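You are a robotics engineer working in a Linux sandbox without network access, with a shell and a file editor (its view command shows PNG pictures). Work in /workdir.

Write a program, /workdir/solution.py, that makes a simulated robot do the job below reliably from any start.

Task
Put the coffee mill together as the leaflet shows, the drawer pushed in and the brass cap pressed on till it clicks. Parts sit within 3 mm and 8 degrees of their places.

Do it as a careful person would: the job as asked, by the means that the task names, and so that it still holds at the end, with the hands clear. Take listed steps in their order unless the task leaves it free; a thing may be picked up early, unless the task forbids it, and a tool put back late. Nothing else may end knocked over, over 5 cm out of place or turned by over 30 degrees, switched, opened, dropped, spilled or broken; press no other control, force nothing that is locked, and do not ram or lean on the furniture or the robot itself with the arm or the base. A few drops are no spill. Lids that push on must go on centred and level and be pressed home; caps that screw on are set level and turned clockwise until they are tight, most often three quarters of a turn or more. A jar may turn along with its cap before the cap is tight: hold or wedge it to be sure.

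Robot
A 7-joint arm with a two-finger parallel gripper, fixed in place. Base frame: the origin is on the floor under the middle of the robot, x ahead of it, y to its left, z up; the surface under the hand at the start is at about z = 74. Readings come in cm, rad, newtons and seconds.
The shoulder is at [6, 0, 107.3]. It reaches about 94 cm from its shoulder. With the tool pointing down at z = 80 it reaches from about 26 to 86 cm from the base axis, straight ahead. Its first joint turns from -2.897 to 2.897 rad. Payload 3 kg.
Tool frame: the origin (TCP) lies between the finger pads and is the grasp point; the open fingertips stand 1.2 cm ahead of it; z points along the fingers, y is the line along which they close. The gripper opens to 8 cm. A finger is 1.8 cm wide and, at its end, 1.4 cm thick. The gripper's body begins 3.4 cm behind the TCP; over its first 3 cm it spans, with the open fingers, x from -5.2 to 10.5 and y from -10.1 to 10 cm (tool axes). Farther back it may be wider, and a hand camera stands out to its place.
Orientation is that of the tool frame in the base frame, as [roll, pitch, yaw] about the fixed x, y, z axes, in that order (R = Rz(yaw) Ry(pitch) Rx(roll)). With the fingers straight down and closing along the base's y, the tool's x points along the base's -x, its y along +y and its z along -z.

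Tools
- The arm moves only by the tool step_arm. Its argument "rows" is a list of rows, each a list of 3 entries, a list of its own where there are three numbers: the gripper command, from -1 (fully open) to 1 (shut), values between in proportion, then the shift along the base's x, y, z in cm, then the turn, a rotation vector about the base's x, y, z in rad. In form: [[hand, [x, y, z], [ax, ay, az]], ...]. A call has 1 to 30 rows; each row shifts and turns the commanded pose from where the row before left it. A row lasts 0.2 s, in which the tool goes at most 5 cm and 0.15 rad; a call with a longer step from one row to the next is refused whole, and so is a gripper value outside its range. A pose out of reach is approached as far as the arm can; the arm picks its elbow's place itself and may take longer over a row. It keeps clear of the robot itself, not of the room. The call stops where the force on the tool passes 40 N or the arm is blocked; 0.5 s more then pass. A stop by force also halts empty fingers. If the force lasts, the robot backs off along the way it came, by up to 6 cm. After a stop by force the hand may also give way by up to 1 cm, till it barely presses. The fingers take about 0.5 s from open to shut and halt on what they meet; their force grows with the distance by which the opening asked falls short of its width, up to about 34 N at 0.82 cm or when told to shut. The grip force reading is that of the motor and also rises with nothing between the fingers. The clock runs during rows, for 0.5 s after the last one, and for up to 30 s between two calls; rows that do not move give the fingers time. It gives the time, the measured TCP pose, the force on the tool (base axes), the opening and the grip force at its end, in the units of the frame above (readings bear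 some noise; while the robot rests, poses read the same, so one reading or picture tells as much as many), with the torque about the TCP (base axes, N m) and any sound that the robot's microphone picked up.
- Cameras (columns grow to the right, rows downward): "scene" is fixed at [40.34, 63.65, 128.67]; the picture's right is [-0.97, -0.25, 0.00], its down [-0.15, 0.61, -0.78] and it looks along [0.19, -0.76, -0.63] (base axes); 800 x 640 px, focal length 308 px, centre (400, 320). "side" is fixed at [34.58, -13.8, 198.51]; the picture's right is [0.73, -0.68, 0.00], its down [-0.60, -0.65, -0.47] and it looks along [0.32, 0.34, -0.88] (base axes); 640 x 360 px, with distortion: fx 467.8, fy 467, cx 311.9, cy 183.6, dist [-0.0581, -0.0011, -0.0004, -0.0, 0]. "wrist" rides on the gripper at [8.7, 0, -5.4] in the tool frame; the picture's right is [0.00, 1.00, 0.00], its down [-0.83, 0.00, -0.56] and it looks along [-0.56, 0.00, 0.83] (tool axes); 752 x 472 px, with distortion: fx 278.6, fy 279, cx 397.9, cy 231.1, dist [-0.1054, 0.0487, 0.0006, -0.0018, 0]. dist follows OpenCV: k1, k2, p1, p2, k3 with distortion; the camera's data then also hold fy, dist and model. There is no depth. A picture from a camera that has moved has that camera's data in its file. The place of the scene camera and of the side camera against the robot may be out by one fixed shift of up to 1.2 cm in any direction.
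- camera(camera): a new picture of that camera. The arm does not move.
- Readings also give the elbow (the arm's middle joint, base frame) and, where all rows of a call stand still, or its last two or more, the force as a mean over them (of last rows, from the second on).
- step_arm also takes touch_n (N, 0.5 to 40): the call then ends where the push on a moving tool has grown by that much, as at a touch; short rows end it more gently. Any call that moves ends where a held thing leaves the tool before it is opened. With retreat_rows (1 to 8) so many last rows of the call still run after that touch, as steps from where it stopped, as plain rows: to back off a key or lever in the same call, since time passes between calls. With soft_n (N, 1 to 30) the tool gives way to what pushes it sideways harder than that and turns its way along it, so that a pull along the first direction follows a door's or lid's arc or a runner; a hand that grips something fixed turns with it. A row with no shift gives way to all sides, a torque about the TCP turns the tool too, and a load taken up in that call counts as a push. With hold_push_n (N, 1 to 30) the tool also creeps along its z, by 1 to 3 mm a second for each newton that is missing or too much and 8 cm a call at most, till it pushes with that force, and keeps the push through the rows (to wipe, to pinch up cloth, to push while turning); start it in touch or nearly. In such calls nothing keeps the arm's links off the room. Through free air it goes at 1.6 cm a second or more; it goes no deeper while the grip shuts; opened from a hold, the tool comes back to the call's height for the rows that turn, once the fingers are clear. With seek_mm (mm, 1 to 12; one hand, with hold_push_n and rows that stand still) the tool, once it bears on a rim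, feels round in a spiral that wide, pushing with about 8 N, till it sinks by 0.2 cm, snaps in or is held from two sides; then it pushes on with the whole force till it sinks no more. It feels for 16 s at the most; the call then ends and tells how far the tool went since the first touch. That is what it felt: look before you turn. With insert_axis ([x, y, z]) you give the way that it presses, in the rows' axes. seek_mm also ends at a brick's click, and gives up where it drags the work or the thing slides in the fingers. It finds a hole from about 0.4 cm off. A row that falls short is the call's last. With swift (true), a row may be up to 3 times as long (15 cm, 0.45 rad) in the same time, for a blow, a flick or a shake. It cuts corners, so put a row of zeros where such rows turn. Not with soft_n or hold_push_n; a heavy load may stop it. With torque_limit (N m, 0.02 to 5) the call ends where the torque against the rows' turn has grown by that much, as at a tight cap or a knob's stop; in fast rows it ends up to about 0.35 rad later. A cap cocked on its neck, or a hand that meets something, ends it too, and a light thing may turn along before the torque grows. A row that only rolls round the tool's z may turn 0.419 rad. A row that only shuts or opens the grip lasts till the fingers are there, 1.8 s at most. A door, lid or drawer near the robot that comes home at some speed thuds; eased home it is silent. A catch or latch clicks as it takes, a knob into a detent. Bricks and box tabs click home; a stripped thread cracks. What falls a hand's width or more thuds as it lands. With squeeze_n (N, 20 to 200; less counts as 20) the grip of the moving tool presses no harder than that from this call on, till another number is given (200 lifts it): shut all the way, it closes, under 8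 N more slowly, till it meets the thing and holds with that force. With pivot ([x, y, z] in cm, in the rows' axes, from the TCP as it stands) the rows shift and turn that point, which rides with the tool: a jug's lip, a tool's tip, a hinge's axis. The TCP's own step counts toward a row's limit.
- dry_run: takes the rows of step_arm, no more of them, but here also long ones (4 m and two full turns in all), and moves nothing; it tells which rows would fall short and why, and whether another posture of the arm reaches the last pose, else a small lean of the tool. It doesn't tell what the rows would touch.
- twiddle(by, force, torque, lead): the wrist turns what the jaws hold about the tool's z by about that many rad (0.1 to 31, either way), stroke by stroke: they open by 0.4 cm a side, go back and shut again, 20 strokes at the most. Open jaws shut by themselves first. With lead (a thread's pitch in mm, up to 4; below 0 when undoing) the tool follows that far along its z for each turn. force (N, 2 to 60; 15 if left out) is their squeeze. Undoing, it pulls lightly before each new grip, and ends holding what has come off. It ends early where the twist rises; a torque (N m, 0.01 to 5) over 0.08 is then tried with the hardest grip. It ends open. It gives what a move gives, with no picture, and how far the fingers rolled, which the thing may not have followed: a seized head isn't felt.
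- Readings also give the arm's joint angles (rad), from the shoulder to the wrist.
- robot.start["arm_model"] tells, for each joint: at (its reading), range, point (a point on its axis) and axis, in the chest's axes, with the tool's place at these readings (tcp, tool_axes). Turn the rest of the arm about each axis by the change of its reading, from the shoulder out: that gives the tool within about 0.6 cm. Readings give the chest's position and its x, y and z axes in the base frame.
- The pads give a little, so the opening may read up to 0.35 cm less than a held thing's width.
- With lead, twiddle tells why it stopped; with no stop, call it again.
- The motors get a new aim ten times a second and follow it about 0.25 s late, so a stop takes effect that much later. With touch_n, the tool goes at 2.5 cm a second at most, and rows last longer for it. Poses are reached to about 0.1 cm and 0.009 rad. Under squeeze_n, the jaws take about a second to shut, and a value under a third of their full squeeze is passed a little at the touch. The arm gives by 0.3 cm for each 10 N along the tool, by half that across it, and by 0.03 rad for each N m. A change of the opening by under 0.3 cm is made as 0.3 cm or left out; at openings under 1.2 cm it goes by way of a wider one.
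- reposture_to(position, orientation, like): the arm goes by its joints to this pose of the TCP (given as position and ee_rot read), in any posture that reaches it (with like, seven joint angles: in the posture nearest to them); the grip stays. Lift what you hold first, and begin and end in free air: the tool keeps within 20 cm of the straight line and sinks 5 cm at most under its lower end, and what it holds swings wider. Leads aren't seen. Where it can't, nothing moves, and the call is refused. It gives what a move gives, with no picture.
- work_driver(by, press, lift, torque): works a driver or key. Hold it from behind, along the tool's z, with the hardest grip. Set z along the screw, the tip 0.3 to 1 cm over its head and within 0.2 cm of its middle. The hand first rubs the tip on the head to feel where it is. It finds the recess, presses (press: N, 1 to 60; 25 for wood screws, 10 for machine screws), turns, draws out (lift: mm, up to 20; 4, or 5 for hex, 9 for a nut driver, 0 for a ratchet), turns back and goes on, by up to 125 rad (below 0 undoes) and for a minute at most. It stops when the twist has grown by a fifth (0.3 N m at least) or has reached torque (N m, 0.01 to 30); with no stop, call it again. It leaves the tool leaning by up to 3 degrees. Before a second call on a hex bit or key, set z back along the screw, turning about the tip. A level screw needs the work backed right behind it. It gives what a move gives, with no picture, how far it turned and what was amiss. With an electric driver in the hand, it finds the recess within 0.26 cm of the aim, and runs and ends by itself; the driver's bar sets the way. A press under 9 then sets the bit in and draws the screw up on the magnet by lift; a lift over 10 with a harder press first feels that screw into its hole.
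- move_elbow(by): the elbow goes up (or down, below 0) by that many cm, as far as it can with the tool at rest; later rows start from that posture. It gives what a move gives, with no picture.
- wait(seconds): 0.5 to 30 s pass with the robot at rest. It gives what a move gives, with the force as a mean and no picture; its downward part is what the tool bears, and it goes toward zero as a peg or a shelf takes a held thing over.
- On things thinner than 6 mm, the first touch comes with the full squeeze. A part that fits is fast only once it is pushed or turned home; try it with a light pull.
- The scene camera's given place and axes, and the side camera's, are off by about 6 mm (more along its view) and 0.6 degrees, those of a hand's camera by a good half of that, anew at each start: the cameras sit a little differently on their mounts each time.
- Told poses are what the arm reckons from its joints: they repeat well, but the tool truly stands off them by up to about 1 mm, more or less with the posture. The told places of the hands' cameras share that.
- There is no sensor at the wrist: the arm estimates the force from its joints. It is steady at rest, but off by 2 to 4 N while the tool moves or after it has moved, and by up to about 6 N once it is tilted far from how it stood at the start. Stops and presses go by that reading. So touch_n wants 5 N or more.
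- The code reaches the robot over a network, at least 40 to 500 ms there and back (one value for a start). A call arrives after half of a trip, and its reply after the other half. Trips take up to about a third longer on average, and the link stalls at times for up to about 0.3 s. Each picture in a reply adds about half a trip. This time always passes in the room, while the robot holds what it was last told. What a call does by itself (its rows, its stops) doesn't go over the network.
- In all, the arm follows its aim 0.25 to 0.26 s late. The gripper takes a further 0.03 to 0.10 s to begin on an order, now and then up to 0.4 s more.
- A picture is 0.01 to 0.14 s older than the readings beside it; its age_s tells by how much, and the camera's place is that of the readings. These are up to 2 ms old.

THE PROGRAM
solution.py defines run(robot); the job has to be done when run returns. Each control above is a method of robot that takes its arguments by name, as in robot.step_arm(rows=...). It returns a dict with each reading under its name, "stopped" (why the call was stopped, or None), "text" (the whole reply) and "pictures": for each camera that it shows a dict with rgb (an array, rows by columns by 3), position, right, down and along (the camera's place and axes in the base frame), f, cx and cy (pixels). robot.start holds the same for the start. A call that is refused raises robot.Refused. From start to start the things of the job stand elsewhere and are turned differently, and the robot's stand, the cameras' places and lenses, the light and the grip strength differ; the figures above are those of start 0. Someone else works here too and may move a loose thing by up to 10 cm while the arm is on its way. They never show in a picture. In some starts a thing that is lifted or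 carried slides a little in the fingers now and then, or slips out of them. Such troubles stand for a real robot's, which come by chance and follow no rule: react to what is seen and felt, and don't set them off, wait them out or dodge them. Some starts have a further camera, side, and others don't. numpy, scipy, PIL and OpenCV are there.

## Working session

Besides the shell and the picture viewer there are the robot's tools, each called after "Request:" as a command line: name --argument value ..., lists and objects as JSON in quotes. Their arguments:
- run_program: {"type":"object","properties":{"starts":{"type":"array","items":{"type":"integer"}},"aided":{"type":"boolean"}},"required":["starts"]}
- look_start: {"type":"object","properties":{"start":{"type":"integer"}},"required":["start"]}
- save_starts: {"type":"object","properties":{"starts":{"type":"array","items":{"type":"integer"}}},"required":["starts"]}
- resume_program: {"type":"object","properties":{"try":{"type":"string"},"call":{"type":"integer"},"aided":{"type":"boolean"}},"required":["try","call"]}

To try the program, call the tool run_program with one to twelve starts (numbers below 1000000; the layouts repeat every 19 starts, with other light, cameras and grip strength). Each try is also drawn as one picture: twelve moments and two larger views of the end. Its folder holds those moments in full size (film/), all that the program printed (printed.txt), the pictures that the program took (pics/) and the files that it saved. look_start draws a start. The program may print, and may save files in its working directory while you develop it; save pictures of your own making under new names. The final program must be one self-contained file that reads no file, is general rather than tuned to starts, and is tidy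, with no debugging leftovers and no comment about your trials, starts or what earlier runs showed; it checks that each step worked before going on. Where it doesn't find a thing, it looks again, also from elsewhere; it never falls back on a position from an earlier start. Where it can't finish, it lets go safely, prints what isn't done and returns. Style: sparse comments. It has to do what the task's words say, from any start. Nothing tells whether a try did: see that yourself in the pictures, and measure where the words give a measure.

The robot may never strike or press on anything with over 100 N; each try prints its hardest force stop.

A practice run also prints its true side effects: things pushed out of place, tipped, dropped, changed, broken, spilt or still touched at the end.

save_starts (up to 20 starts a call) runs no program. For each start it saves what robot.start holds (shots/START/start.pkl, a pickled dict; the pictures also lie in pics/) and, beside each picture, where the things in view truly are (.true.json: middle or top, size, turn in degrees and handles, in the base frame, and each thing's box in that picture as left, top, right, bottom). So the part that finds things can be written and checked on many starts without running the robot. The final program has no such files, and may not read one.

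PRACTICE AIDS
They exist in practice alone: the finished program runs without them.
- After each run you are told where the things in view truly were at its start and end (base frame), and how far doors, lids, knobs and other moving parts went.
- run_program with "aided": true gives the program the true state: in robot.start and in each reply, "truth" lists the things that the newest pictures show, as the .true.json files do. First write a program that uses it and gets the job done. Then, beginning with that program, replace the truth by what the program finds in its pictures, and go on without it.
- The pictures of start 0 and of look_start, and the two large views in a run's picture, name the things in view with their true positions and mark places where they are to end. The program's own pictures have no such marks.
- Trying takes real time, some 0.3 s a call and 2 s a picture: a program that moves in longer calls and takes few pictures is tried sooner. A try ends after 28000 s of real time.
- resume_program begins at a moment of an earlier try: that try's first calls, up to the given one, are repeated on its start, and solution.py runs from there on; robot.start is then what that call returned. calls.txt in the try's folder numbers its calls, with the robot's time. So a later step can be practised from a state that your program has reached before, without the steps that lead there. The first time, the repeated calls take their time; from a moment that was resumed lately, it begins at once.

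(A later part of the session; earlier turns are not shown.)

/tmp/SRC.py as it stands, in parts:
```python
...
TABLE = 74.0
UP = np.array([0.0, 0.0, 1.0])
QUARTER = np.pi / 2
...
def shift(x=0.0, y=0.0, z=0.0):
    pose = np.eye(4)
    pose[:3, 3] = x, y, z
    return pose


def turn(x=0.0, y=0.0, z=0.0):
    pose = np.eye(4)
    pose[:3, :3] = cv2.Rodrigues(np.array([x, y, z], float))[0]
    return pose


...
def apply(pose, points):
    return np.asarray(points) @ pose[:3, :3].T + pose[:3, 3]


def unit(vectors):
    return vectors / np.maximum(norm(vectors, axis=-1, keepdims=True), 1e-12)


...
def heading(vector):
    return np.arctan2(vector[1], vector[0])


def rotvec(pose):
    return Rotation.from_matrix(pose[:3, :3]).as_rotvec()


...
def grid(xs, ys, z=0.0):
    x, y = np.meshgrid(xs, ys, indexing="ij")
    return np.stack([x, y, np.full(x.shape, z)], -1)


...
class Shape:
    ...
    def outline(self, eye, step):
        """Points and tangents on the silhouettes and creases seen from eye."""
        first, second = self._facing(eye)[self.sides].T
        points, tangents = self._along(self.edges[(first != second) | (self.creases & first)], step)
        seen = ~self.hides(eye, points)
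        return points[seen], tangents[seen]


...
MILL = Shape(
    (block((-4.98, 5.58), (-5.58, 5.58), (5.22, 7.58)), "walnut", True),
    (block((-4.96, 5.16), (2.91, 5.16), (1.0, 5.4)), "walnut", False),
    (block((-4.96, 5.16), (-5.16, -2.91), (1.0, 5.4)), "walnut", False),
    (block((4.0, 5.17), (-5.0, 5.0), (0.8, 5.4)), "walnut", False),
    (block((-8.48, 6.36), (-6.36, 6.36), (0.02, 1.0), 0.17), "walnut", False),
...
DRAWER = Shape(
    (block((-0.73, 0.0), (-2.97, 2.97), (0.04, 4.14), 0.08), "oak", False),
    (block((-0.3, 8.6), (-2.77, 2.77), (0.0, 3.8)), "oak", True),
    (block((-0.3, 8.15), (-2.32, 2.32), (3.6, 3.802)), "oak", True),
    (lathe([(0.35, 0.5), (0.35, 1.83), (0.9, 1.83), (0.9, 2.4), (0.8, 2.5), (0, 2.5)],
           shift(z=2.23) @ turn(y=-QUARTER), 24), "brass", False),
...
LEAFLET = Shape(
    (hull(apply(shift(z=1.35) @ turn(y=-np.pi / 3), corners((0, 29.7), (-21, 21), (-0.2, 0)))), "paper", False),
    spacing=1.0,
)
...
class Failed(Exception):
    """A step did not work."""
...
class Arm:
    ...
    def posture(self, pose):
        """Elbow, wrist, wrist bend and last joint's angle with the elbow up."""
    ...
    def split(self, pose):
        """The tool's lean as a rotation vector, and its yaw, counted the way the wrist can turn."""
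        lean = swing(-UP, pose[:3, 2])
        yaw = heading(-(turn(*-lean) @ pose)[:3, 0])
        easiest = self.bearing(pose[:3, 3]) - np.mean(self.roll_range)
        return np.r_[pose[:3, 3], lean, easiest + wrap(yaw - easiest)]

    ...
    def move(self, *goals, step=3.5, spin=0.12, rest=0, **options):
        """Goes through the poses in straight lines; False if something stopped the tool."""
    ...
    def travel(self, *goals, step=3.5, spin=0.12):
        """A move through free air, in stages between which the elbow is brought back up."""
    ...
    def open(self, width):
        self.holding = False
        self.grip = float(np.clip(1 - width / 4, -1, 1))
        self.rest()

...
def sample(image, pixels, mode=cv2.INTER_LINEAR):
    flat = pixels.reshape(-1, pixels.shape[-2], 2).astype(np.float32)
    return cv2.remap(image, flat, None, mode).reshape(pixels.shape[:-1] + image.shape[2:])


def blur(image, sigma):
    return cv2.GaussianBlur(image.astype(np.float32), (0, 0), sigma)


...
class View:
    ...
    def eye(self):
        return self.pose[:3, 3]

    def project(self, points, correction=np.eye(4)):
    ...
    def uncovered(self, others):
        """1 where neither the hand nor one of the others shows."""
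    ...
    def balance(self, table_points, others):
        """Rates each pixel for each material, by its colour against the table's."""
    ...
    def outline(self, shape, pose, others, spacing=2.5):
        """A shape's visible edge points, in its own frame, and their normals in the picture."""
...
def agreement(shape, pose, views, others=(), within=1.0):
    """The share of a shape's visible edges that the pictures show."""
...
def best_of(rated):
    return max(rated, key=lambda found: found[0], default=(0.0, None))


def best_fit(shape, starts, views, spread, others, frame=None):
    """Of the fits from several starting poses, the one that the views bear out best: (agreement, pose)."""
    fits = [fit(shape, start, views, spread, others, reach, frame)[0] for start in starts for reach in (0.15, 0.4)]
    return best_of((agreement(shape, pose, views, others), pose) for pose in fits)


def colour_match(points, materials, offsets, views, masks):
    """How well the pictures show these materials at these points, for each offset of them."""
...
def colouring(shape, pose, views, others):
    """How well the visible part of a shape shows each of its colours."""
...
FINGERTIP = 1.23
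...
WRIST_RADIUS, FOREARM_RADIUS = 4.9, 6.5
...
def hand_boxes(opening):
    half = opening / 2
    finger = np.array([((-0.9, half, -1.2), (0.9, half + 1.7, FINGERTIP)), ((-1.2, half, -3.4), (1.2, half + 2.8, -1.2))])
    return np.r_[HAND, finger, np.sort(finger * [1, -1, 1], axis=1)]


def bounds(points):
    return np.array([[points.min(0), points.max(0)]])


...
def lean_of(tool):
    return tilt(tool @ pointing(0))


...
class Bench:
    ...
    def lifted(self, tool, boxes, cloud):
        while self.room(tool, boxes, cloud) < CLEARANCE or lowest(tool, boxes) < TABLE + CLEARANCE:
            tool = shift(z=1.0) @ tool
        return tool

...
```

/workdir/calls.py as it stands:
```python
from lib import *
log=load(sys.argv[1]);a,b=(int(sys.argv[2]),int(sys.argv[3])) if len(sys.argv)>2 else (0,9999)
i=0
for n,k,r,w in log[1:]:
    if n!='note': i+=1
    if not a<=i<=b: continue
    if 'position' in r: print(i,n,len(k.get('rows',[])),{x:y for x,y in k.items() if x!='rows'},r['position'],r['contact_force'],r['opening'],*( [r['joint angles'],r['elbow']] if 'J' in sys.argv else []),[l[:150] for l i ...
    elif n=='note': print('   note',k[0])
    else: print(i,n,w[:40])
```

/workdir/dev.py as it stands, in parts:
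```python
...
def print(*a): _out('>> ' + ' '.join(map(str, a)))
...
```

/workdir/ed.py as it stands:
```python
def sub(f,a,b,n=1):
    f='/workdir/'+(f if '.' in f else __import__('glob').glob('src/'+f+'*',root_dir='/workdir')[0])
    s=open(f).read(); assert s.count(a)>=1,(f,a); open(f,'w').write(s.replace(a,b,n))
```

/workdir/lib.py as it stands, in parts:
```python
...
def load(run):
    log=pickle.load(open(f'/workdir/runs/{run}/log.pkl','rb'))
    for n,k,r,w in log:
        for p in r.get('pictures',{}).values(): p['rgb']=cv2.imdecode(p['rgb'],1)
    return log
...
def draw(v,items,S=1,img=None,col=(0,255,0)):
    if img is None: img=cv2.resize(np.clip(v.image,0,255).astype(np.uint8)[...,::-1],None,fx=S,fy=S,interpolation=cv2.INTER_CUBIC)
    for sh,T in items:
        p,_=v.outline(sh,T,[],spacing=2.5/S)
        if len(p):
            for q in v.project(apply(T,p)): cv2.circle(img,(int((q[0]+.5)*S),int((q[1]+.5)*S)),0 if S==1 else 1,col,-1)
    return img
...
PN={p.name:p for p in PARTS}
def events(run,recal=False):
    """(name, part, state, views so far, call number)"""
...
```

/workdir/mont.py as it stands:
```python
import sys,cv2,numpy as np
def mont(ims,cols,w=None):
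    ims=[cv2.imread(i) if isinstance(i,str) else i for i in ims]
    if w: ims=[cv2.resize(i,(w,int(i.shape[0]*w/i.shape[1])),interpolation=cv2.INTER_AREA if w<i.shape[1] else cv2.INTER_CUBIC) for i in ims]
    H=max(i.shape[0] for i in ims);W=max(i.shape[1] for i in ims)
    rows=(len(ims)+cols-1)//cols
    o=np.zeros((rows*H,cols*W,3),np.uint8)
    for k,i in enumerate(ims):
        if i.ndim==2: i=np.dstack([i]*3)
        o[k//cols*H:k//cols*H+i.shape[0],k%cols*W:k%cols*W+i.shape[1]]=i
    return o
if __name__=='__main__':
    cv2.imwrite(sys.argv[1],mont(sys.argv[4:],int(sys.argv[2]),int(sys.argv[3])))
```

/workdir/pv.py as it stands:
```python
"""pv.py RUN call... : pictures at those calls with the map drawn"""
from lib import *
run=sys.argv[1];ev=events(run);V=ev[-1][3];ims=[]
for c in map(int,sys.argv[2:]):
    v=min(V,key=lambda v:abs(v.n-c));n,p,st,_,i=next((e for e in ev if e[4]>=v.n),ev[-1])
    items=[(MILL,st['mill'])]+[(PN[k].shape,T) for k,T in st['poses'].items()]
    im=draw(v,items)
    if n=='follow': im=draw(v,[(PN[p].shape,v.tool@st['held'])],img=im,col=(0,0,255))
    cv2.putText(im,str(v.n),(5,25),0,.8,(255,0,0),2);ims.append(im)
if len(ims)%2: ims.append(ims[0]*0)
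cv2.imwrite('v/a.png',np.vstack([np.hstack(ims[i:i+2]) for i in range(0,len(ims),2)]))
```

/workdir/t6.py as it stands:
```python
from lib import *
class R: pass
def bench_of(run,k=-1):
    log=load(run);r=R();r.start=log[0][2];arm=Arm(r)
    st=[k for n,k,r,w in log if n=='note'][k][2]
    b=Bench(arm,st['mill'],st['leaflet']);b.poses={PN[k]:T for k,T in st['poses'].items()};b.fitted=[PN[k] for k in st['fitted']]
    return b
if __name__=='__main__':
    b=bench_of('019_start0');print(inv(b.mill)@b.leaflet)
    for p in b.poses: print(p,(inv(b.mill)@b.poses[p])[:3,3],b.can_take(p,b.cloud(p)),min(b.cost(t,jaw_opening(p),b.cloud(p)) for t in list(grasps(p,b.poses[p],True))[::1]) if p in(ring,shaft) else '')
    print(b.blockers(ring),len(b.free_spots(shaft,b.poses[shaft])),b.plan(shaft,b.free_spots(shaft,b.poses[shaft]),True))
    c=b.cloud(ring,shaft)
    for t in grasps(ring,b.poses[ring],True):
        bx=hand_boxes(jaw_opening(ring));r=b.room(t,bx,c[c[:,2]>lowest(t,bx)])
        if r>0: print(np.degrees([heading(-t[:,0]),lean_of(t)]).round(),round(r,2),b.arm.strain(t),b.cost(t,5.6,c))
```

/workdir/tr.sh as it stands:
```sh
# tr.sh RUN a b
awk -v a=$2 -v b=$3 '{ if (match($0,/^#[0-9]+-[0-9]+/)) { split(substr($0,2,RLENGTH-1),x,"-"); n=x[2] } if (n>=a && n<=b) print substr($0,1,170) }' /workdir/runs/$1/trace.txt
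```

View /workdir/runs/024_start4/film.png

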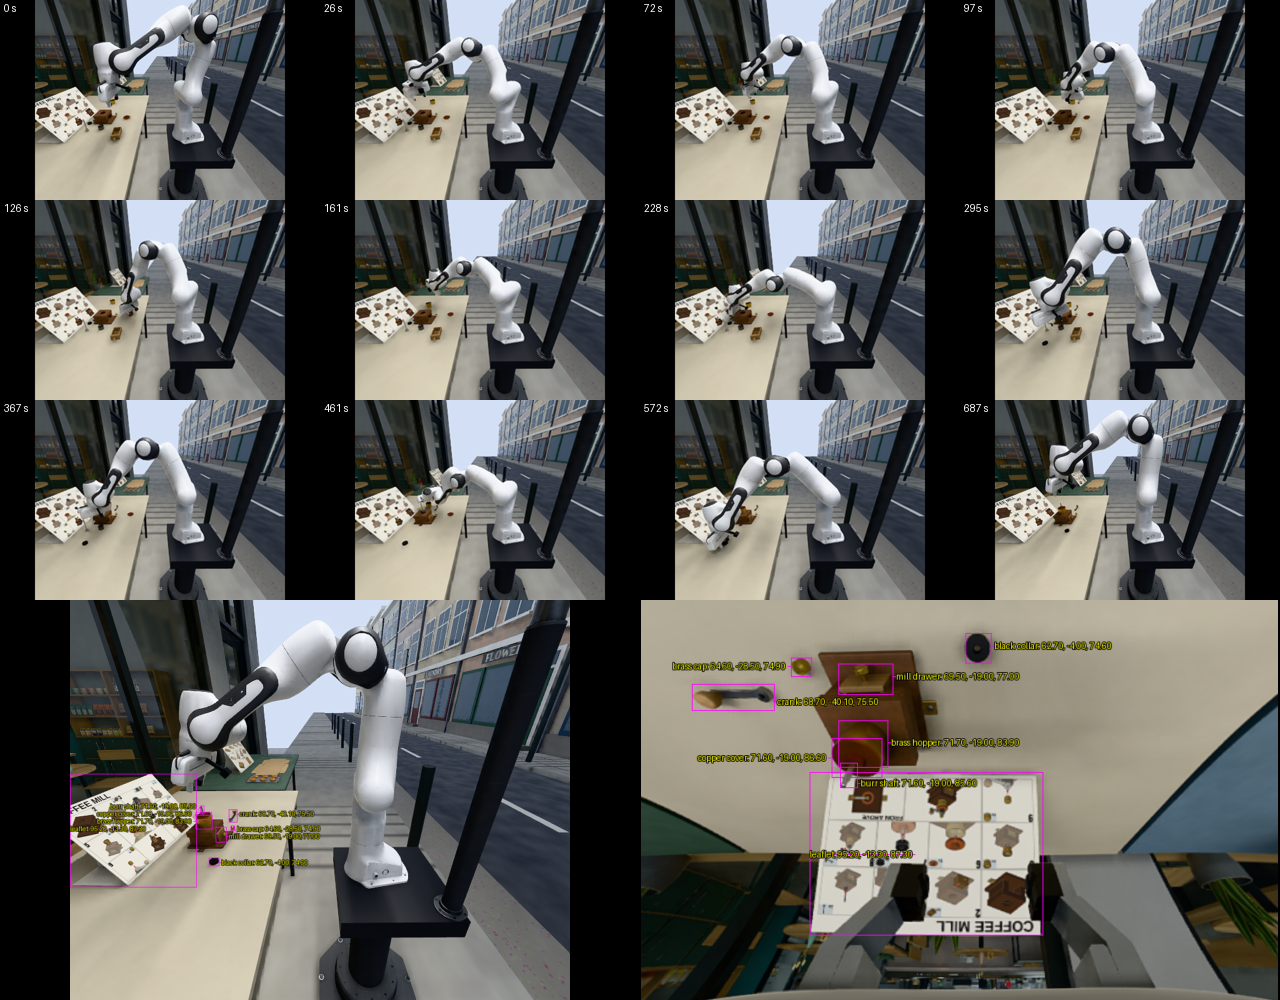

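```bash
cd /workdir && sh tr.sh 024_start4 278 312; sh tr.sh 024_start10 45 82; python pv.py 024_start4 294 300 && cp v/a.png v/b.png && python pv.py 024_start10 62 77 && python -c "
import cv2,numpy as np
cv2.imwrite('v/a.png',np.vstack([cv2.imread('v/b.png'),cv2.imread('v/a.png')]))"
```

```text
#279-279 locate_mill(V) -> [-0.01 0.04 0.00|0.0 0.0 -0.0] mill [71.52 -19.10 73.97|0.0 0.0 -0.1]
#279-279 on_mill(cover (V V) ..) -> (0.33 [71.52 -19.21 85.60|0.0 0.0 -0.1]) rel [-0.00 -0.11 0.02|0.0 0.0 0.0] agr 0.56 col 0.66
#279-279 locate_shaft((V V)) -> None rel [-0.05 -0.10 0.06|0.0 0.0 0.0]
#272-279 inspect(cover) -> None
>> The cover is in place.
#279-279 next_move(collar) -> (collar [0.00 0.00 1.40|180.0 0.0 -179.9] w3.20 a0.0 r0.0 [71.52 -19.10 87.67|0.0 0.0 -0.1] True)
#283-283 locate(collar (V)) -> (0.66 [71.80 8.28 73.97|0.0 0.0 -0.1])
#286-286 locate(collar (V V) 0.10) -> (0.55 [71.79 8.29 74.04|0.0 0.0 -0.1])
#279-290 pick(collar [0.00 0.00 1.40|180.0 0.0 -179.9] w3.20 a0.0 r0.0) -> True held [-0.05 0.01 1.34|-179.8 -0.1 -179.7]
   ~slide collar 0.53 0.52 [0.07 0.01 -0.12|0.0 -0.7 -0.0]
#294-294 follow(collar V) -> False held [-0.05 0.01 1.34|-179.8 -0.1 -179.7]
#294-294 locate_mill(V ((S [71.60 -19.14 92.35|0.1 -0.1 -0.0]))) -> [0.02 0.00 0.02|0.0 0.0 0.0] mill [71.55 -19.08 73.99|0.0 0.0 -0.1]
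#294-294 locate_shaft((V) ((S [71.60 -19.14 92.35|0.1 -0.1 -0.0]))) -> None rel [-0.05 -0.07 0.06|0.0 0.0 0.0]
   ~slide collar 0.57 0.79 [0.08 0.05 3.17|-0.2 14.9 -0.0]
#300-300 follow(collar V [71.55 -19.08 87.69|0.0 0.0 -0.1] [71.55 -19.08 91.09|0.0 0.0 -0.1]) -> True held [0.21 0.04 -1.86|180.0 -14.9 -179.7]
   ~slide collar 0.65 0.63 [-0.38 0.00 -0.58|-0.0 3.6 -0.0]
#305-305 follow(collar V [71.55 -19.08 87.69|0.0 0.0 -0.1] [71.55 -19.08 91.09|0.0 0.0 -0.1]) -> False held [0.21 0.04 -1.86|180.0 -14.9 -179.7]
   ~slide collar 0.66 0.56 [-0.24 -0.00 -0.52|0.0 1.9 0.0]
#310-310 follow(collar V [71.55 -19.08 87.69|0.0 0.0 -0.1] [71.55 -19.08 91.09|0.0 0.0 -0.1]) -> False held [0.21 0.04 -1.86|180.0 -14.9 -179.7]
   ~slide collar 0.64 0.54 [0.30 0.01 0.00|-0.0 0.0 0.1]
#46-46 locate(drawer (V)) -> (0.92 [53.30 22.35 73.99|0.0 0.0 -26.0])
#46-46 locate(burr shaft (V)) -> (0.82 [54.04 9.15 73.99|0.0 0.0 4.3])
#49-49 locate(drawer (V V) 0.10) -> (0.87 [53.28 22.35 73.99|0.0 0.0 -26.0])
#41-53 pick(drawer [2.80 0.00 3.79|180.0 8.0 180.0] w5.54 a0.0 r0.0) -> True held [3.34 -0.02 3.38|179.8 -7.9 179.8]
   ~slide drawer 0.91 0.91 [-0.01 -0.03 0.00|-0.1 -0.2 0.0]
#57-57 follow(drawer V) -> False held [3.34 -0.02 3.38|179.8 -7.9 179.8]
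#57-57 locate_mill(V ((S [45.14 -9.03 76.00|-0.3 -0.2 -0.3]))) -> [0.00 -0.03 -0.07|0.0 0.0 -0.0] mill [61.47 -9.06 73.93|0.0 0.0 -0.1]
#57-57 locate_shaft((V) ((S [45.14 -9.03 76.00|-0.3 -0.2 -0.3]))) -> None
   ~slide drawer 0.31 0.55 [0.35 -0.03 -0.54|-0.1 -8.3 -0.3]
#62-62 follow(drawer V [51.27 -9.04 75.13|0.0 0.0 -0.1] [51.27 -9.04 75.13|0.0 0.0 -0.1]) -> True held [2.55 -0.04 4.41|179.7 0.4 -179.9]
   ~slide drawer 0.51 0.57 [0.20 -0.01 -0.02|-0.0 0.1 0.1]
#67-67 follow(drawer V [51.27 -9.04 75.13|0.0 0.0 -0.1] [51.27 -9.04 75.13|0.0 0.0 -0.1]) -> False held [2.55 -0.04 4.41|179.7 0.4 -179.9]
   ~slide drawer 0.54 0.61 [0.17 -0.01 -0.01|-0.0 -0.0 0.1]
#72-72 follow(drawer V [51.27 -9.04 75.13|0.0 0.0 -0.1] [51.27 -9.04 75.13|0.0 0.0 -0.1]) -> False held [2.55 -0.04 4.41|179.7 0.4 -179.9]
   ~slide drawer 0.52 0.60 [0.12 -0.01 0.01|-0.0 -0.9 0.0]
#77-77 follow(drawer V [51.27 -9.04 75.13|0.0 0.0 -0.1] [51.27 -9.04 75.13|0.0 0.0 -0.1]) -> False held [2.55 -0.04 4.41|179.7 0.4 -179.9]
#57-77 insert(drawer [51.27 -9.04 75.13|0.0 0.0 -0.1] (1.00 -0.00 0.00) 4.20 0.60) -> True left -0.32
#80-82 push_drawer() RAISED Failed('the arm was stopped on its way')
#22-82 assemble() RAISED Failed('the arm was stopped on its way')
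>> Stopped, because the arm was stopped on its way. Not fitted: drawer, ring burr, burr shaft, hopper, cover, collar, crank, cap.
>> cpu 26
```

View /workdir/v/a.png

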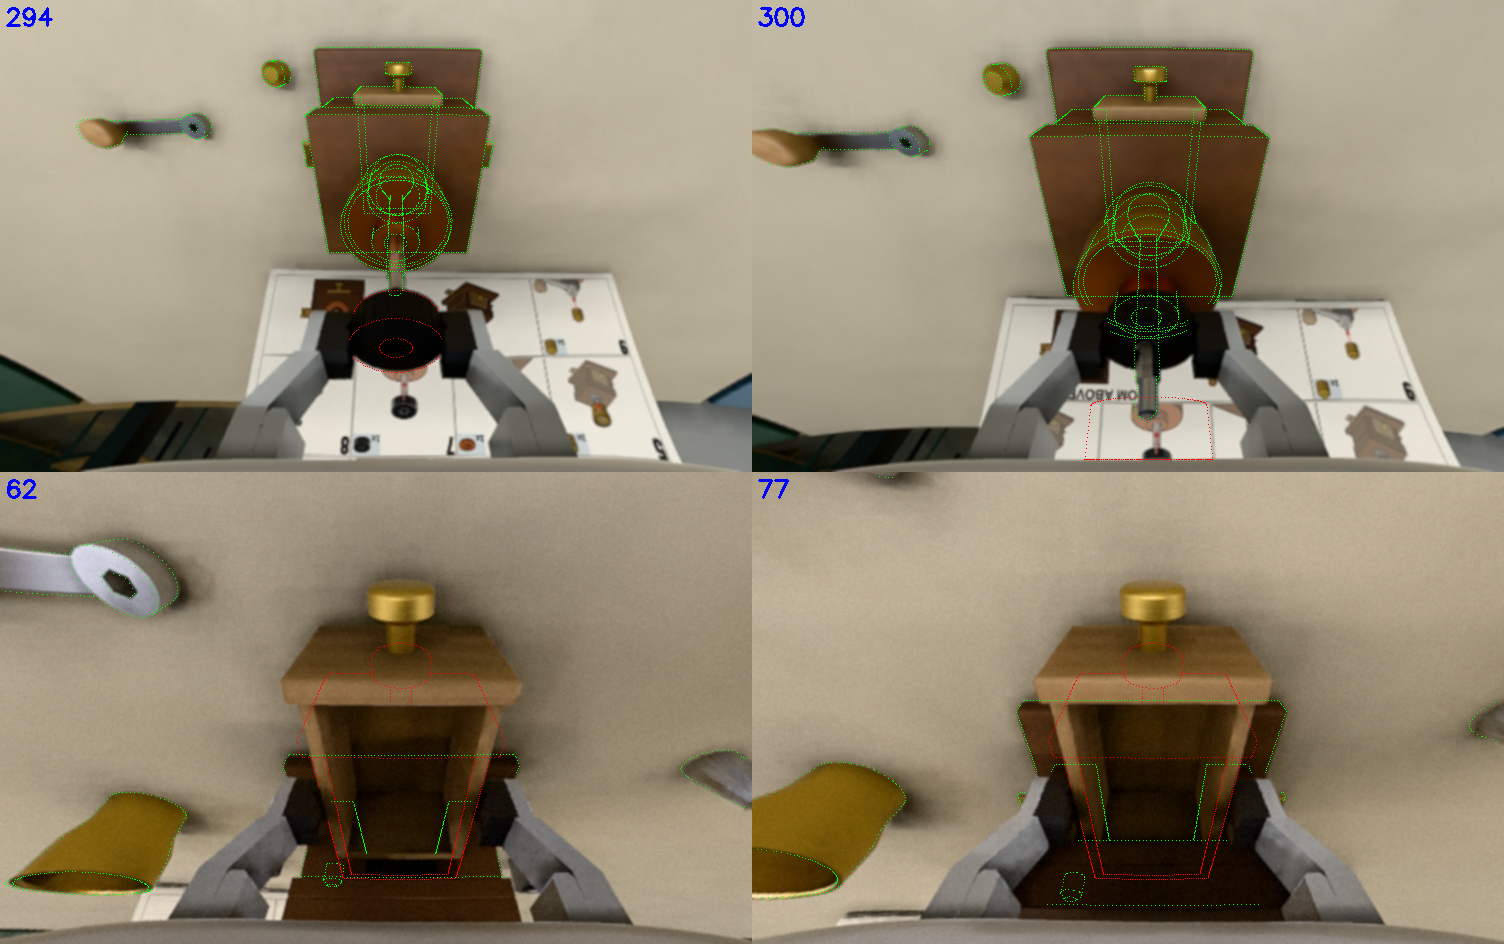

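```bash
cd /workdir && python calls.py 024_start10 54 67 | cut -c1-200; cat > t13.py <<'E'
from lib import *
ev=events('024_start10');V=ev[-1][3]
st=[e for e in ev if e[4]<=57][-1][2];held=st['held'];others=[(MILL,st['mill'])]
ims=[]
for n in (57,62,67,77):
    v=next(v for v in V if v.n==n);pose=v.tool@held
    pads = shift(*v.tool[:3, 3]) @ turn(z=heading(v.tool[:, 1]) - QUARTER)
    slides = [pads @ shift(x,0,z) @ turn(y=y) @ inv(pads) @ pose for x in (-1.2,-.6,0,.6) for z in (0,-.5,.5) for y in (0, -0.15, 0.15)]
    s,T=best_fit(DRAWER,slides,[v],(0.3, 0.01, 0.3, 0.002, 0.1,0.1),others,pads)
    D=inv(pads)@T@inv(pose)@pads;print(n,s,D[:3,3],np.degrees(rotvec(D)),(inv(st['mill'])@T)[:3,3])
    ims.append(draw(v,[(DRAWER,T)]))
cv2.imwrite('v/a.png',np.hstack(ims[:2]))
E
python t13.py; for r in 0 2 8 17; do grep -A1 "slide drawer" runs/024_start$r/trace.txt | grep slide; echo; done
```

```text
54 step_arm 10 {} [51.65, 4.9, 91.81] [0.5, 1.7, -0.5] 5.51 [] move<travel<go<carry<fit_drawer<handle<i
55 step_arm 9 {} [48.01, -9.08, 79.83] [0.8, 0.1, -0.9] 5.51 [] move<travel<go<carry<fit_drawer<handle<i
56 step_arm 2 {} [47.99, -9.05, 79.82] [0.5, 0.0, -1.5] 5.51 ['mean force: [0.47, 0.02, -1.51]'] rest<aim<fit_drawer<handle<install<assem
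57 camera picture<aim<fit_drawer<handle<install<as
   note follow
   note locate_mill
   note locate_shaft
58 step_arm 3 {} [49.96, -9.0, 79.07] [0.2, 1.0, 4.9] 5.49 [] move<settle<insert<g<fit_drawer<handle<i
59 step_arm 1 {} [49.93, -9.0, 79.06] [-0.2, 0.6, 5.2] 5.49 [] move<settle<insert<g<fit_drawer<handle<i
60 step_arm 1 {} [49.95, -9.02, 79.06] [0.2, 0.9, 10.2] 5.49 [] move<settle<insert<g<fit_drawer<handle<i
61 step_arm 30 {'touch_n': 6.0} [50.0, -9.05, 79.06] [-0.3, -1.0, -1.3] 5.49 ["stopped in row 3: the force on the tool changed by as much as was asked; the commanded pose now lies on the row's line, a
62 camera picture<insert<g<fit_drawer<handle<insta
   note follow
63 step_arm 2 {} [50.42, -9.0, 79.47] [0.0, 0.7, 0.7] 5.49 [] move<settle<insert<g<fit_drawer<handle<i
64 step_arm 1 {} [50.46, -9.02, 79.47] [-2.5, 0.1, 3.2] 5.49 [] move<settle<insert<g<fit_drawer<handle<i
65 step_arm 1 {} [50.41, -9.04, 79.46] [0.4, 1.0, 1.1] 5.49 [] move<settle<insert<g<fit_drawer<handle<i
66 step_arm 30 {'touch_n': 6.0} [52.12, -9.02, 79.47] [0.3, 0.6, 0.2] 5.49 ["stopped in row 17: the force on the tool changed by as much as was asked; the commanded pose now lies on the row's line, as
67 camera picture<insert<g<fit_drawer<handle<insta
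   note follow
   ~slide drawer 0.66 0.88 [-0.10 0.01 0.05|-0.0 0.2 -0.1]
   ~slide drawer 0.91 0.91 [0.00 -0.00 -0.01|-0.0 -0.2 0.1]

   ~slide drawer 0.30 0.91 [-0.06 -0.03 -0.45|-0.1 -1.9 -0.3]
   ~slide drawer 0.92 0.91 [-0.04 -0.00 -0.02|-0.0 -0.7 -0.0]

   ~slide drawer 0.86 0.87 [-0.02 -0.01 0.02|-0.0 -0.1 -0.0]
   ~slide drawer 0.85 0.84 [-0.02 -0.01 0.01|-0.0 -0.1 -0.1]
   ~slide drawer 0.90 0.91 [-0.03 -0.00 0.01|-0.0 -0.2 -0.3]

   ~slide drawer 0.69 0.82 [0.00 0.05 0.03|0.1 -0.2 -0.2]
   ~slide drawer 0.83 0.83 [-0.03 0.01 -0.01|0.0 0.5 -0.1]
Traceback (most recent call last):
  File "/workdir/t13.py", line 6, in <module>
    v=next(v for v in V if v.n==n);pose=v.tool@held
                                        ~~~~~~^~~~~
ValueError: matmul: Input operand 1 does not have enough dimensions (has 0, gufunc core with signature (n?,k),(k,m?)->(n?,m?) requires 1)
```

View /workdir/v/a.png

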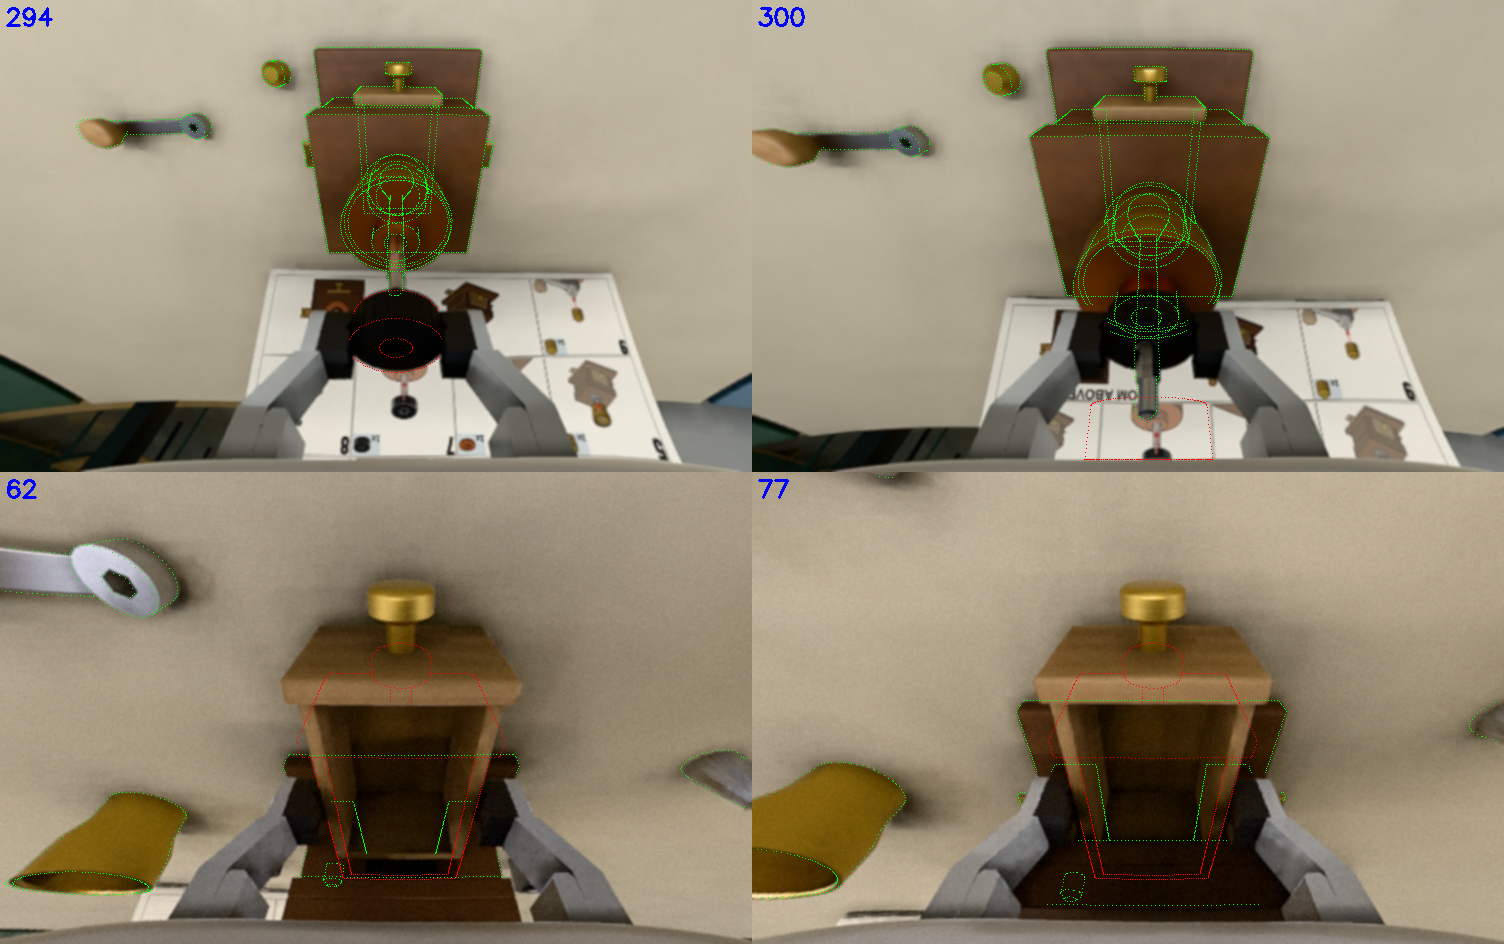

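```bash
cd /workdir && sed -i "s/if e\[4\]<=57\]/if e[4]<=57 and e[0]=='follow']/" t13.py && python t13.py
```

```text
57 0.8763197586726998 [-0.01  -0.032  0.003] [-0.118 -0.151  0.035] [-16.328  -0.072   2.004]
62 0.49235048678720444 [-1.132 -0.027 -0.743] [-0.106 -7.713 -0.311] [-14.903  -0.038   0.152]
67 0.4685714285714286 [-1.257 -0.023 -0.616] [-0.012 -6.484  0.227] [-13.555  -0.032   1.147]
77 0.4666666666666667 [-1.315 -0.026 -0.594] [-0.091 -8.013 -0.021] [-11.459   0.017   1.261]
```

View /workdir/v/a.png

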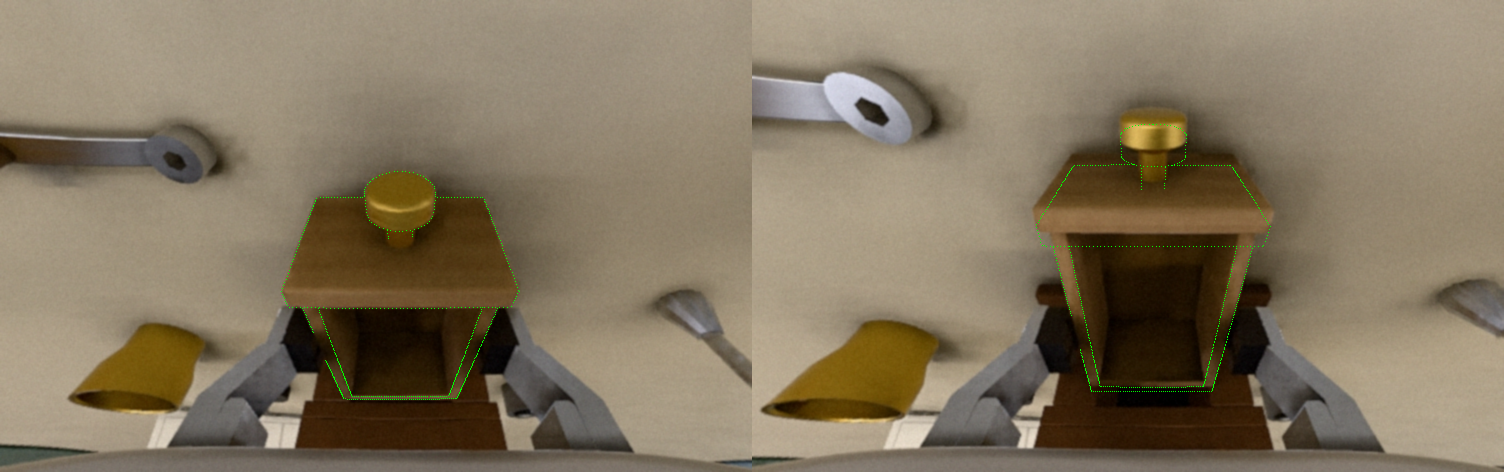

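```bash
cd /workdir && python calls.py 024_start0 146 154 J | cut -c1-230;  python calls.py 024_start0 211 215 J | cut -c1-230; python calls.py 024_start0 241 250 J | cut -c1-200; sh tr.sh 024_start0 145 152; python - <<'E'
from lib import *
print(load('024_start0')[0][2]['arm_model']['range'])
E
```

```text
146 camera picture<look<look_from<examine_mill<insp
   note locate_mill
   note on_mill
   note locate_shaft
   note inspect
147 step_arm 7 {} [71.76, 30.8, 89.06] [-1.0, 1.9, 0.4] 7.99 [0.665, 0.637, -0.239, 1.785, -0.14, 0.368, -2.101] [27.09, 14.1, 127.91] [] move<travel<go<pick<g<handle<install<ass
148 step_arm 7 {} [85.34, 27.34, 86.23] [-2.1, 2.9, 0.5] 7.99 [0.724, 1.105, -0.602, 1.386, -0.391, -0.073, -2.084] [32.5, 17.2, 115.39] [] move<travel<go<pick<g<handle<install<ass
149 step_arm 2 {} [85.31, 27.31, 86.18] [-2.5, 3.3, 0.8] 7.5 [0.724, 1.107, -0.602, 1.386, -0.391, -0.073, -2.082] [32.5, 17.2, 115.39] ['mean force: [-2.48, 3.31, 0.76]'] rest<open<pick<g<handle<install<assemble
150 camera picture<look<pick<g<handle<install<assem
   note locate
151 step_arm 4 {} [85.58, 27.37, 81.24] [-3.4, 3.9, -1.5] 7.5 [0.717, 1.237, -0.628, 1.292, -0.367, -0.096, -2.03] [33.3, 17.39, 111.31] [] move<pick<g<handle<install<assemble<g
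152 step_arm 8 {'touch_n': 8} [85.71, 27.21, 81.05] [-2.9, 2.9, 0.4] 7.5 [0.716, 1.248, -0.634, 1.283, -0.365, -0.098, -2.025] [33.41, 17.3, 110.99] ['the forearm leant on something, up to 15 N', 'stopped in row 3: the arm was blo
153 step_arm 2 {} [85.71, 27.22, 81.06] [-3.0, 2.9, 0.5] 7.5 [0.716, 1.248, -0.634, 1.283, -0.365, -0.098, -2.025] [33.41, 17.3, 110.99] ['mean force: [-2.93, 2.89, 0.47]'] rest<open<pick<g<handle<install<assemble
154 step_arm 6 {} [85.67, 27.26, 89.0] [-2.2, 3.1, 0.2] 7.5 [0.703, 1.042, -0.572, 1.396, -0.443, -0.042, -2.082] [32.41, 16.51, 117.3] [] move<pick<g<handle<install<assemble<g
211 step_arm 2 {} [85.49, 27.36, 86.26] [-3.0, 2.6, 0.2] 7.5 [0.693, 1.096, -0.576, 1.36, -0.517, -0.054, -1.986] [32.91, 16.5, 115.59] ['mean force: [-3.03, 2.75, 0.41]'] rest<open<pick<g<handle<install<assemble
212 camera picture<look<pick<g<handle<install<assem
   note locate
213 step_arm 4 {} [85.61, 27.4, 81.26] [-2.4, 3.0, 0.4] 7.5 [0.688, 1.225, -0.607, 1.274, -0.497, -0.089, -1.936] [33.72, 16.71, 111.61] [] move<pick<g<handle<install<assemble<g
214 step_arm 8 {'touch_n': 8} [85.69, 27.15, 79.62] [-3.8, 3.0, -0.2] 7.5 [0.688, 1.272, -0.618, 1.246, -0.45, -0.099, -1.955] [33.89, 16.7, 110.21] ['the forearm leant on something, up to 23 N', 'stopped in row 7: the arm was blo
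215 step_arm 2 {} [85.7, 27.12, 79.62] [-3.9, 3.0, -0.1] 7.5 [0.688, 1.272, -0.618, 1.246, -0.45, -0.099, -1.955] [33.89, 16.7, 110.21] ['mean force: [-3.85, 3.06, -0.06]'] rest<open<pick<g<handle<install<assemble
241 step_arm 12 {} [85.61, 27.41, 86.24] [-3.3, 3.0, 0.3] 7.99 [0.686, 1.098, -0.572, 1.351, -0.543, -0.052, -1.969] [33.0, 16.41, 115.5] [] move<travel<go<pick<g<handle<install<ass
242 step_arm 2 {} [85.63, 27.37, 86.23] [-3.3, 2.8, 0.1] 7.5 [0.684, 1.098, -0.571, 1.351, -0.543, -0.052, -1.969] [33.11, 16.28, 115.48] ['mean force: [-3.35, 2.82, 0.17]'] rest<open<pick<g<handle<in
243 camera picture<look<pick<g<handle<install<assem
   note locate
244 step_arm 4 {} [85.46, 27.39, 81.32] [-3.7, 3.3, 0.7] 7.5 [0.698, 1.225, -0.621, 1.279, -0.517, -0.087, -1.904] [33.61, 16.89, 111.69] [] move<pick<g<handle<install<assemble<g
245 step_arm 8 {'touch_n': 8} [85.56, 27.38, 78.24] [-4.2, 3.6, 0.9] 7.5 [0.691, 1.309, -0.639, 1.211, -0.499, -0.093, -1.874] [33.98, 16.81, 109.1] [] move<pick<g<handle<install<assemble<g
246 camera picture<pick<g<handle<install<assemble<g
   note locate
247 step_arm 1 {} [85.56, 27.39, 78.26] [-4.2, 3.6, 0.9] 7.5 [0.691, 1.309, -0.639, 1.213, -0.499, -0.093, -1.874] [33.98, 16.81, 109.1] [] move<settle<pick<g<handle<install<assemb
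248 step_arm 1 {} [85.55, 27.29, 78.26] [-3.6, 3.8, 1.2] 7.5 [0.689, 1.309, -0.639, 1.213, -0.499, -0.094, -1.874] [33.99, 16.7, 109.09] [] move<settle<pick<g<handle<install<assemb
249 step_arm 1 {} [85.45, 27.36, 78.29] [-3.3, 1.4, 0.7] 7.5 [0.696, 1.307, -0.644, 1.22, -0.499, -0.096, -1.871] [33.91, 16.9, 109.21] [] move<settle<pick<g<handle<install<assemb
250 step_arm 6 {} [85.45, 27.36, 78.29] [-3.3, 1.5, 0.4] 5.88 [0.696, 1.307, -0.644, 1.22, -0.499, -0.098, -1.871] [33.91, 16.9, 109.21] ['mean force: [-3.39, 1.7, 0.51]'] shut<pick<g<handle<install<a
   note pick
#146-146 locate_mill(V) -> [0.03 0.00 -0.02|0.0 0.0 0.0] mill [60.46 33.58 73.98|0.0 0.0 45.0]
#146-146 on_mill(burr shaft (V V) ..) -> (0.40 [60.37 33.60 80.12|0.0 0.0 45.0]) rel [-0.05 0.07 0.04|0.0 0.0 -0.0] agr 0.66 col 0.24
#146-146 locate_shaft((V V)) -> None
#139-146 inspect(burr shaft) -> None
>> The burr shaft is in place.
#146-146 next_move(hopper) -> (hopper [0.00 0.00 4.27|180.0 -52.0 6.1] w5.91 a0.0 r0.0 [60.46 33.58 81.58|0.0 0.0 -0.0] True)
#150-150 locate(hopper (V)) -> (0.90 [85.54 27.35 74.00|0.0 0.0 -6.1])
[[-2.86234, 2.86234], [-1.72788, 1.72788], [-2.86234, 2.86234], [0.10472, 3.03687], [-2.86234, 2.86234], [-0.57596, 3.12414], [-3.64774, 2.07694]]
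```

```bash
cd /workdir && cat > t14.py <<'E'
from t6 import *
log=[e for e in load('024_start0') if e[0]!='note'];st=log[0][2];m=st['arm_model']
def fk(q):
    T=np.eye(4);out=[]
    for at,p,a,x in zip(m['at'],m['point'],m['axis'],q):
        out.append((apply(T,p)+st['chest position'],T[:3,:3]@a));T=T@shift(*p)@turn(*np.array(a)*(x-at))@shift(*-np.array(p))
    return out
b=bench_of('024_start0');pin=apply(b.mill,[0,0,17.1])
for i in (152,183,214,245):
    r=log[i][2];J=fk(r['joint angles']);w,lat=J[5];ax=J[4][1]
    b.arm.reading=r;e,ww,_,_=b.arm.posture(b.arm.pose);d=pin-w;f=unit(ww-e);s=unit(np.cross(UP,f));dd=pin-ww
    print(i,w,ww,lat,'along,lat,other',np.round([d@ax,d@lat,d@np.cross(ax,lat)],1),'model',np.round([dd@f,dd@s,dd@np.cross(f,s)],1))
E
python t14.py; python - <<'E'
import pickle,glob
for d in sorted(glob.glob('/workdir/runs/0[12]*_start*/log.pkl')):
    try: log=[e for e in pickle.load(open(d,'rb')) if e[0]!='note']
    except Exception: continue
    for i,(n,k,r,w) in enumerate(log):
        for l in r.get('text','').split('\n'):
            if 'leant' in l or 'touched' in l: print(d[14:26],i,l,w[:50])
E
```

```text
024_start0/l 152 the forearm leant on something, up to 15 N _rows<move<pick<g<handle<install<assemble<g
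024_start0/l 183 the forearm leant on something, up to 11 N _rows<move<pick<g<handle<install<assemble<g
024_start0/l 214 the forearm leant on something, up to 23 N _rows<move<pick<g<handle<install<assemble<gTraceback (most recent call last):
  File "/workdir/t14.py", line 8, in <module>
    b=bench_of('024_start0');pin=apply(b.mill,[0,0,17.1])
  File "/workdir/t6.py", line 6, in bench_of
    b=Bench(arm,st['mill'],st['leaflet']);b.poses={PN[k]:T for k,T in st['poses'].items()};b.fitted=[PN[k] for k in st['fitted']]
TypeError: Bench.__init__() missing 1 required positional argument: 'places'
```

```bash
cd /workdir && sed -i "s/b=Bench(arm,st\['mill'\],st\['leaflet'\])/b=Bench(arm,st['mill'],st['leaflet'],apply(st['mill'],grid(np.arange(-39,30,3.),np.arange(-54,54,3.)).reshape(-1,3)))/" t6.py && python t14.py
```

```text
152 [66.926 19.459 90.64 ] [66.314 20.007 89.859] [-0.547  0.442 -0.711] along,lat,other [-6.5  9.5 10.5] model [-1.8 14.7  0.2]
183 [67.101 19.28  90.298] [66.238 20.061 89.222] [-0.565  0.399 -0.722] along,lat,other [-6.8  8.9 11.1] model [-2.1 14.7  0.7]
214 [67.398 18.962 89.784] [66.32  19.833 88.393] [-0.575  0.373 -0.728] along,lat,other [-7.4  8.5 11.7] model [-2.7 14.9  1.3]
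245 [67.641 19.029 88.961] [66.262 20.029 87.143] [-0.587  0.299 -0.752] along,lat,other [-8.2  7.  12.4] model [-3.4 14.7  2.3]
```

```bash
cd /workdir && python - <<'E'
from ed import sub
sub('4','''        for ends, radius in ((apply(tool, [(0, 0, -13), (0, 0, -27)]), WRIST_RADIUS), ((wrist, elbow), FOREARM_RADIUS)):
            axis = np.linspace(*ends, 8)
''','''        bulge = 8 * unit(np.cross(tool[:3, 2], tool[:3, 3] - wrist))
        forearm = np.linspace([wrist - bulge, wrist, wrist + bulge], elbow, 8)[:5].reshape(-1, 3)
        neck = apply(tool, np.linspace((0, 0, -13), (0, 0, -27), 8))
        for axis, radius in ((neck, WRIST_RADIUS), (forearm, FOREARM_RADIUS)):
''')
sub('4','''        return 3 * strain**2 + 1.5 / min(room, 3) + lean_of(tool) if room > 0.45 else np.inf
''','''        balks = sum(norm(tool - other) < 0.8 for other in self.balked)
        return 3 * strain**2 + 1.5 / min(room, 3) + lean_of(tool) + 3 * balks if room > 0.45 else np.inf
''')
sub('4','''        self.fitted = []
''','''        self.fitted = []
        self.balked = []    # tool poses on the way to which the hand met something
''')
sub('4','''    def route(self, goal, boxes, level=TABLE):
        """Tool poses that lead up, across at level or as much higher as is needed, and down to the goal."""
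''','''    def route(self, goal, boxes, level):
        """Tool poses that lead up, across at level or as much higher as is needed, and down toward the goal."""
''')
sub('4','''zip(lifts, way)] + [goal]''','''zip(lifts, way)] + [self.lifted(goal, boxes, cloud)]''')
sub('4','''        """Takes the tool to the goal; load is the points of what it holds, in its frame."""
        boxes = hand_boxes(self.arm.opening)
        route = self.route(goal, boxes, TABLE + 15) if load is None else self.route(goal, np.r_[boxes, bounds(load)])
        if not self.arm.travel(*route):
            raise Failed("the arm was stopped on its way")
''','''        """Takes the tool to the goal, the last bit by touch; load is the points of what it holds, in its frame."""
        boxes, level = hand_boxes(self.arm.opening), TABLE + 15
        if load is not None:
            boxes, level = np.r_[boxes, bounds(load)], TABLE
        route = self.route(goal, boxes, level)
        if not self.arm.travel(*route):
            raise Failed("the arm was stopped on its way")
        return route[-1] is goal or self.arm.move(goal, step=0.5, touch_n=10)
''')
sub('3','''def table_top(area, views, others):''','''def slides(shape, pose, pads, view, others):
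    """The likeliest poses of a shape that may have slid and swung in the x-z plane of the pads."""
    offsets = grid(np.arange(-2.6, 2.7, 0.2), np.arange(-1.6, 1.7, 0.2)).reshape(-1, 3) @ pads[:3, [0, 2, 1]].T
    soft, masks = blur(view.image, 1.5), [view.uncovered([])]
    guesses = []
    for angle in np.arange(-0.48, 0.5, 0.06):
        swung = pads @ turn(y=angle) @ inv(pads) @ pose
        points, normals = view.outline(shape, swung, others, spacing=6)
        if len(points):
            pixels = view.project(offsets[:, None] + apply(swung, points))
            contrast = norm(sample(soft, pixels + 2 * normals) - sample(soft, pixels - 2 * normals), axis=2)
            colour = colour_match(apply(swung, shape.skin[:80]), shape.skin_materials[:80], offsets, [view], masks)
            scores = np.minimum(contrast, 25).mean(1) * (0.5 + colour)
            guesses.append((scores.max(), shift(*offsets[scores.argmax()]) @ swung))
    return [guess for _, guess in sorted(guesses, key=lambda guess: -guess[0])[:6]]


def table_top(area, views, others):''')
E
cat > tfol3.py <<'E'
from lib import *
import time
def cases(runs):
    for run in runs:
        ev=events(run);held=None
        for n,p,st,V,i in ev:
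            if n=='follow':
                v=V[-1];M=st['mill'];o=[(MILL,M),(LEAFLET,st['leaflet'])]+[(PN[k].shape,T) for k,T in st['poses'].items()]
                v.balance(apply(M, grid(np.arange(-28, 15, 1.5), np.arange(-44, 44, 1.5)).reshape(-1, 3)),o)
                yield run,i,PN[p],v,held,st['held'],o
            if n in('pick','follow'): held=st['held']
def gripped(part,pose,view):
    x,y,z=apply(inv(view.tool)@pose,part.shape.cloud).T
    return ((abs(x)<0.9)&(abs(z)<FINGERTIP)&(abs(y)>view.opening/2-0.25)).any()
def support(part,T,v,o): return agreement(part.shape,T,[v],o,2.0)*(0.5+colouring(part.shape,T,[v],o))
def track(part,pose,v,o):
    pads = shift(*v.tool[:3, 3]) @ turn(z=heading(v.tool[:, 1]) - QUARTER)
    spread = (0.3, 0.01, 0.3, 0.002, 0.1, 0 if part.round else 0.1)
    fits=[best_fit(part.shape,[s],[v],spread,o,pads)[1] for s in [pose]+slides(part.shape,pose,pads,v,o)]
    return best_of((support(part,T,v,o),T) for T in fits if gripped(part,T,v)),pads
def dist(part,A,B): return norm(apply(A,part.shape.skin[:50])-apply(B,part.shape.skin[:50]),axis=1).max() if B is not None else -1
if __name__=='__main__':
    rng=np.random.default_rng(1);rows=[];cnt={}
    for run,i,part,v,h0,h1,o in cases(sys.argv[2:]):
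        cnt[run,part]=cnt.get((run,part),0)+1
        if cnt[run,part]>3: continue
        t=time.time();pose=v.tool@h0;(a,T),pads=track(part,pose,v,o);b=support(part,pose,v,o);t=time.time()-t
        true=T if a>1.25*b else pose
        P=pads@shift(rng.uniform(-.5,.5),0,rng.uniform(-.3,.8))@turn(y=rng.uniform(-.2,.2))@inv(pads)@true
        (a2,T2),_=track(part,P,v,o)
        rows.append((run,i,part.name,v.where.split('<')[1],b,a,dist(part,pose,T),dist(part,pose,v.tool@h1),support(part,P,v,o),a2,dist(part,true,T2),t))
    pickle.dump(rows,open(sys.argv[1],'wb'))
E
(python tfol3.py v/f1.pkl 024_start{0,2,4,8,10,17} 019_start9 & python tfol3.py v/f2.pkl 020_start{1,7,10,11,14,15,17} ; wait); python - <<'E'
import pickle,numpy as np
R=pickle.load(open('/workdir/v/f1.pkl','rb'))+pickle.load(open('/workdir/v/f2.pkl','rb'))
print(len(R),np.mean([r[-1] for r in R]))
for r in R:
    if r[5]>1.15*r[4] or r[7]>0: print(*r[:4],np.round(r[4:8],2))
for p in sorted({r[2] for r in R}):
    A=np.array([r[4:] for r in R if r[2]==p]);print(p,len(A),'before',np.percentile(A[:,0],[0,10,50]).round(2),'moved',np.percentile(A[:,2],[50,90,100]).round(2),'| synth ratio',np.percentile(A[:,5]/A[:,4],[0,10,50]).round(2),'err',np.percentile(A[:,6],[50,75,90,100]).round(2))
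E
```

```text
bash:  6370 Killed                     python tfol3.py v/f2.pkl 020_start{1,7,10,11,14,15,17}
Traceback (most recent call last):
  File "<stdin>", line 2, in <module>
FileNotFoundError: [Errno 2] No such file or directory: '/workdir/v/f2.pkl'
```

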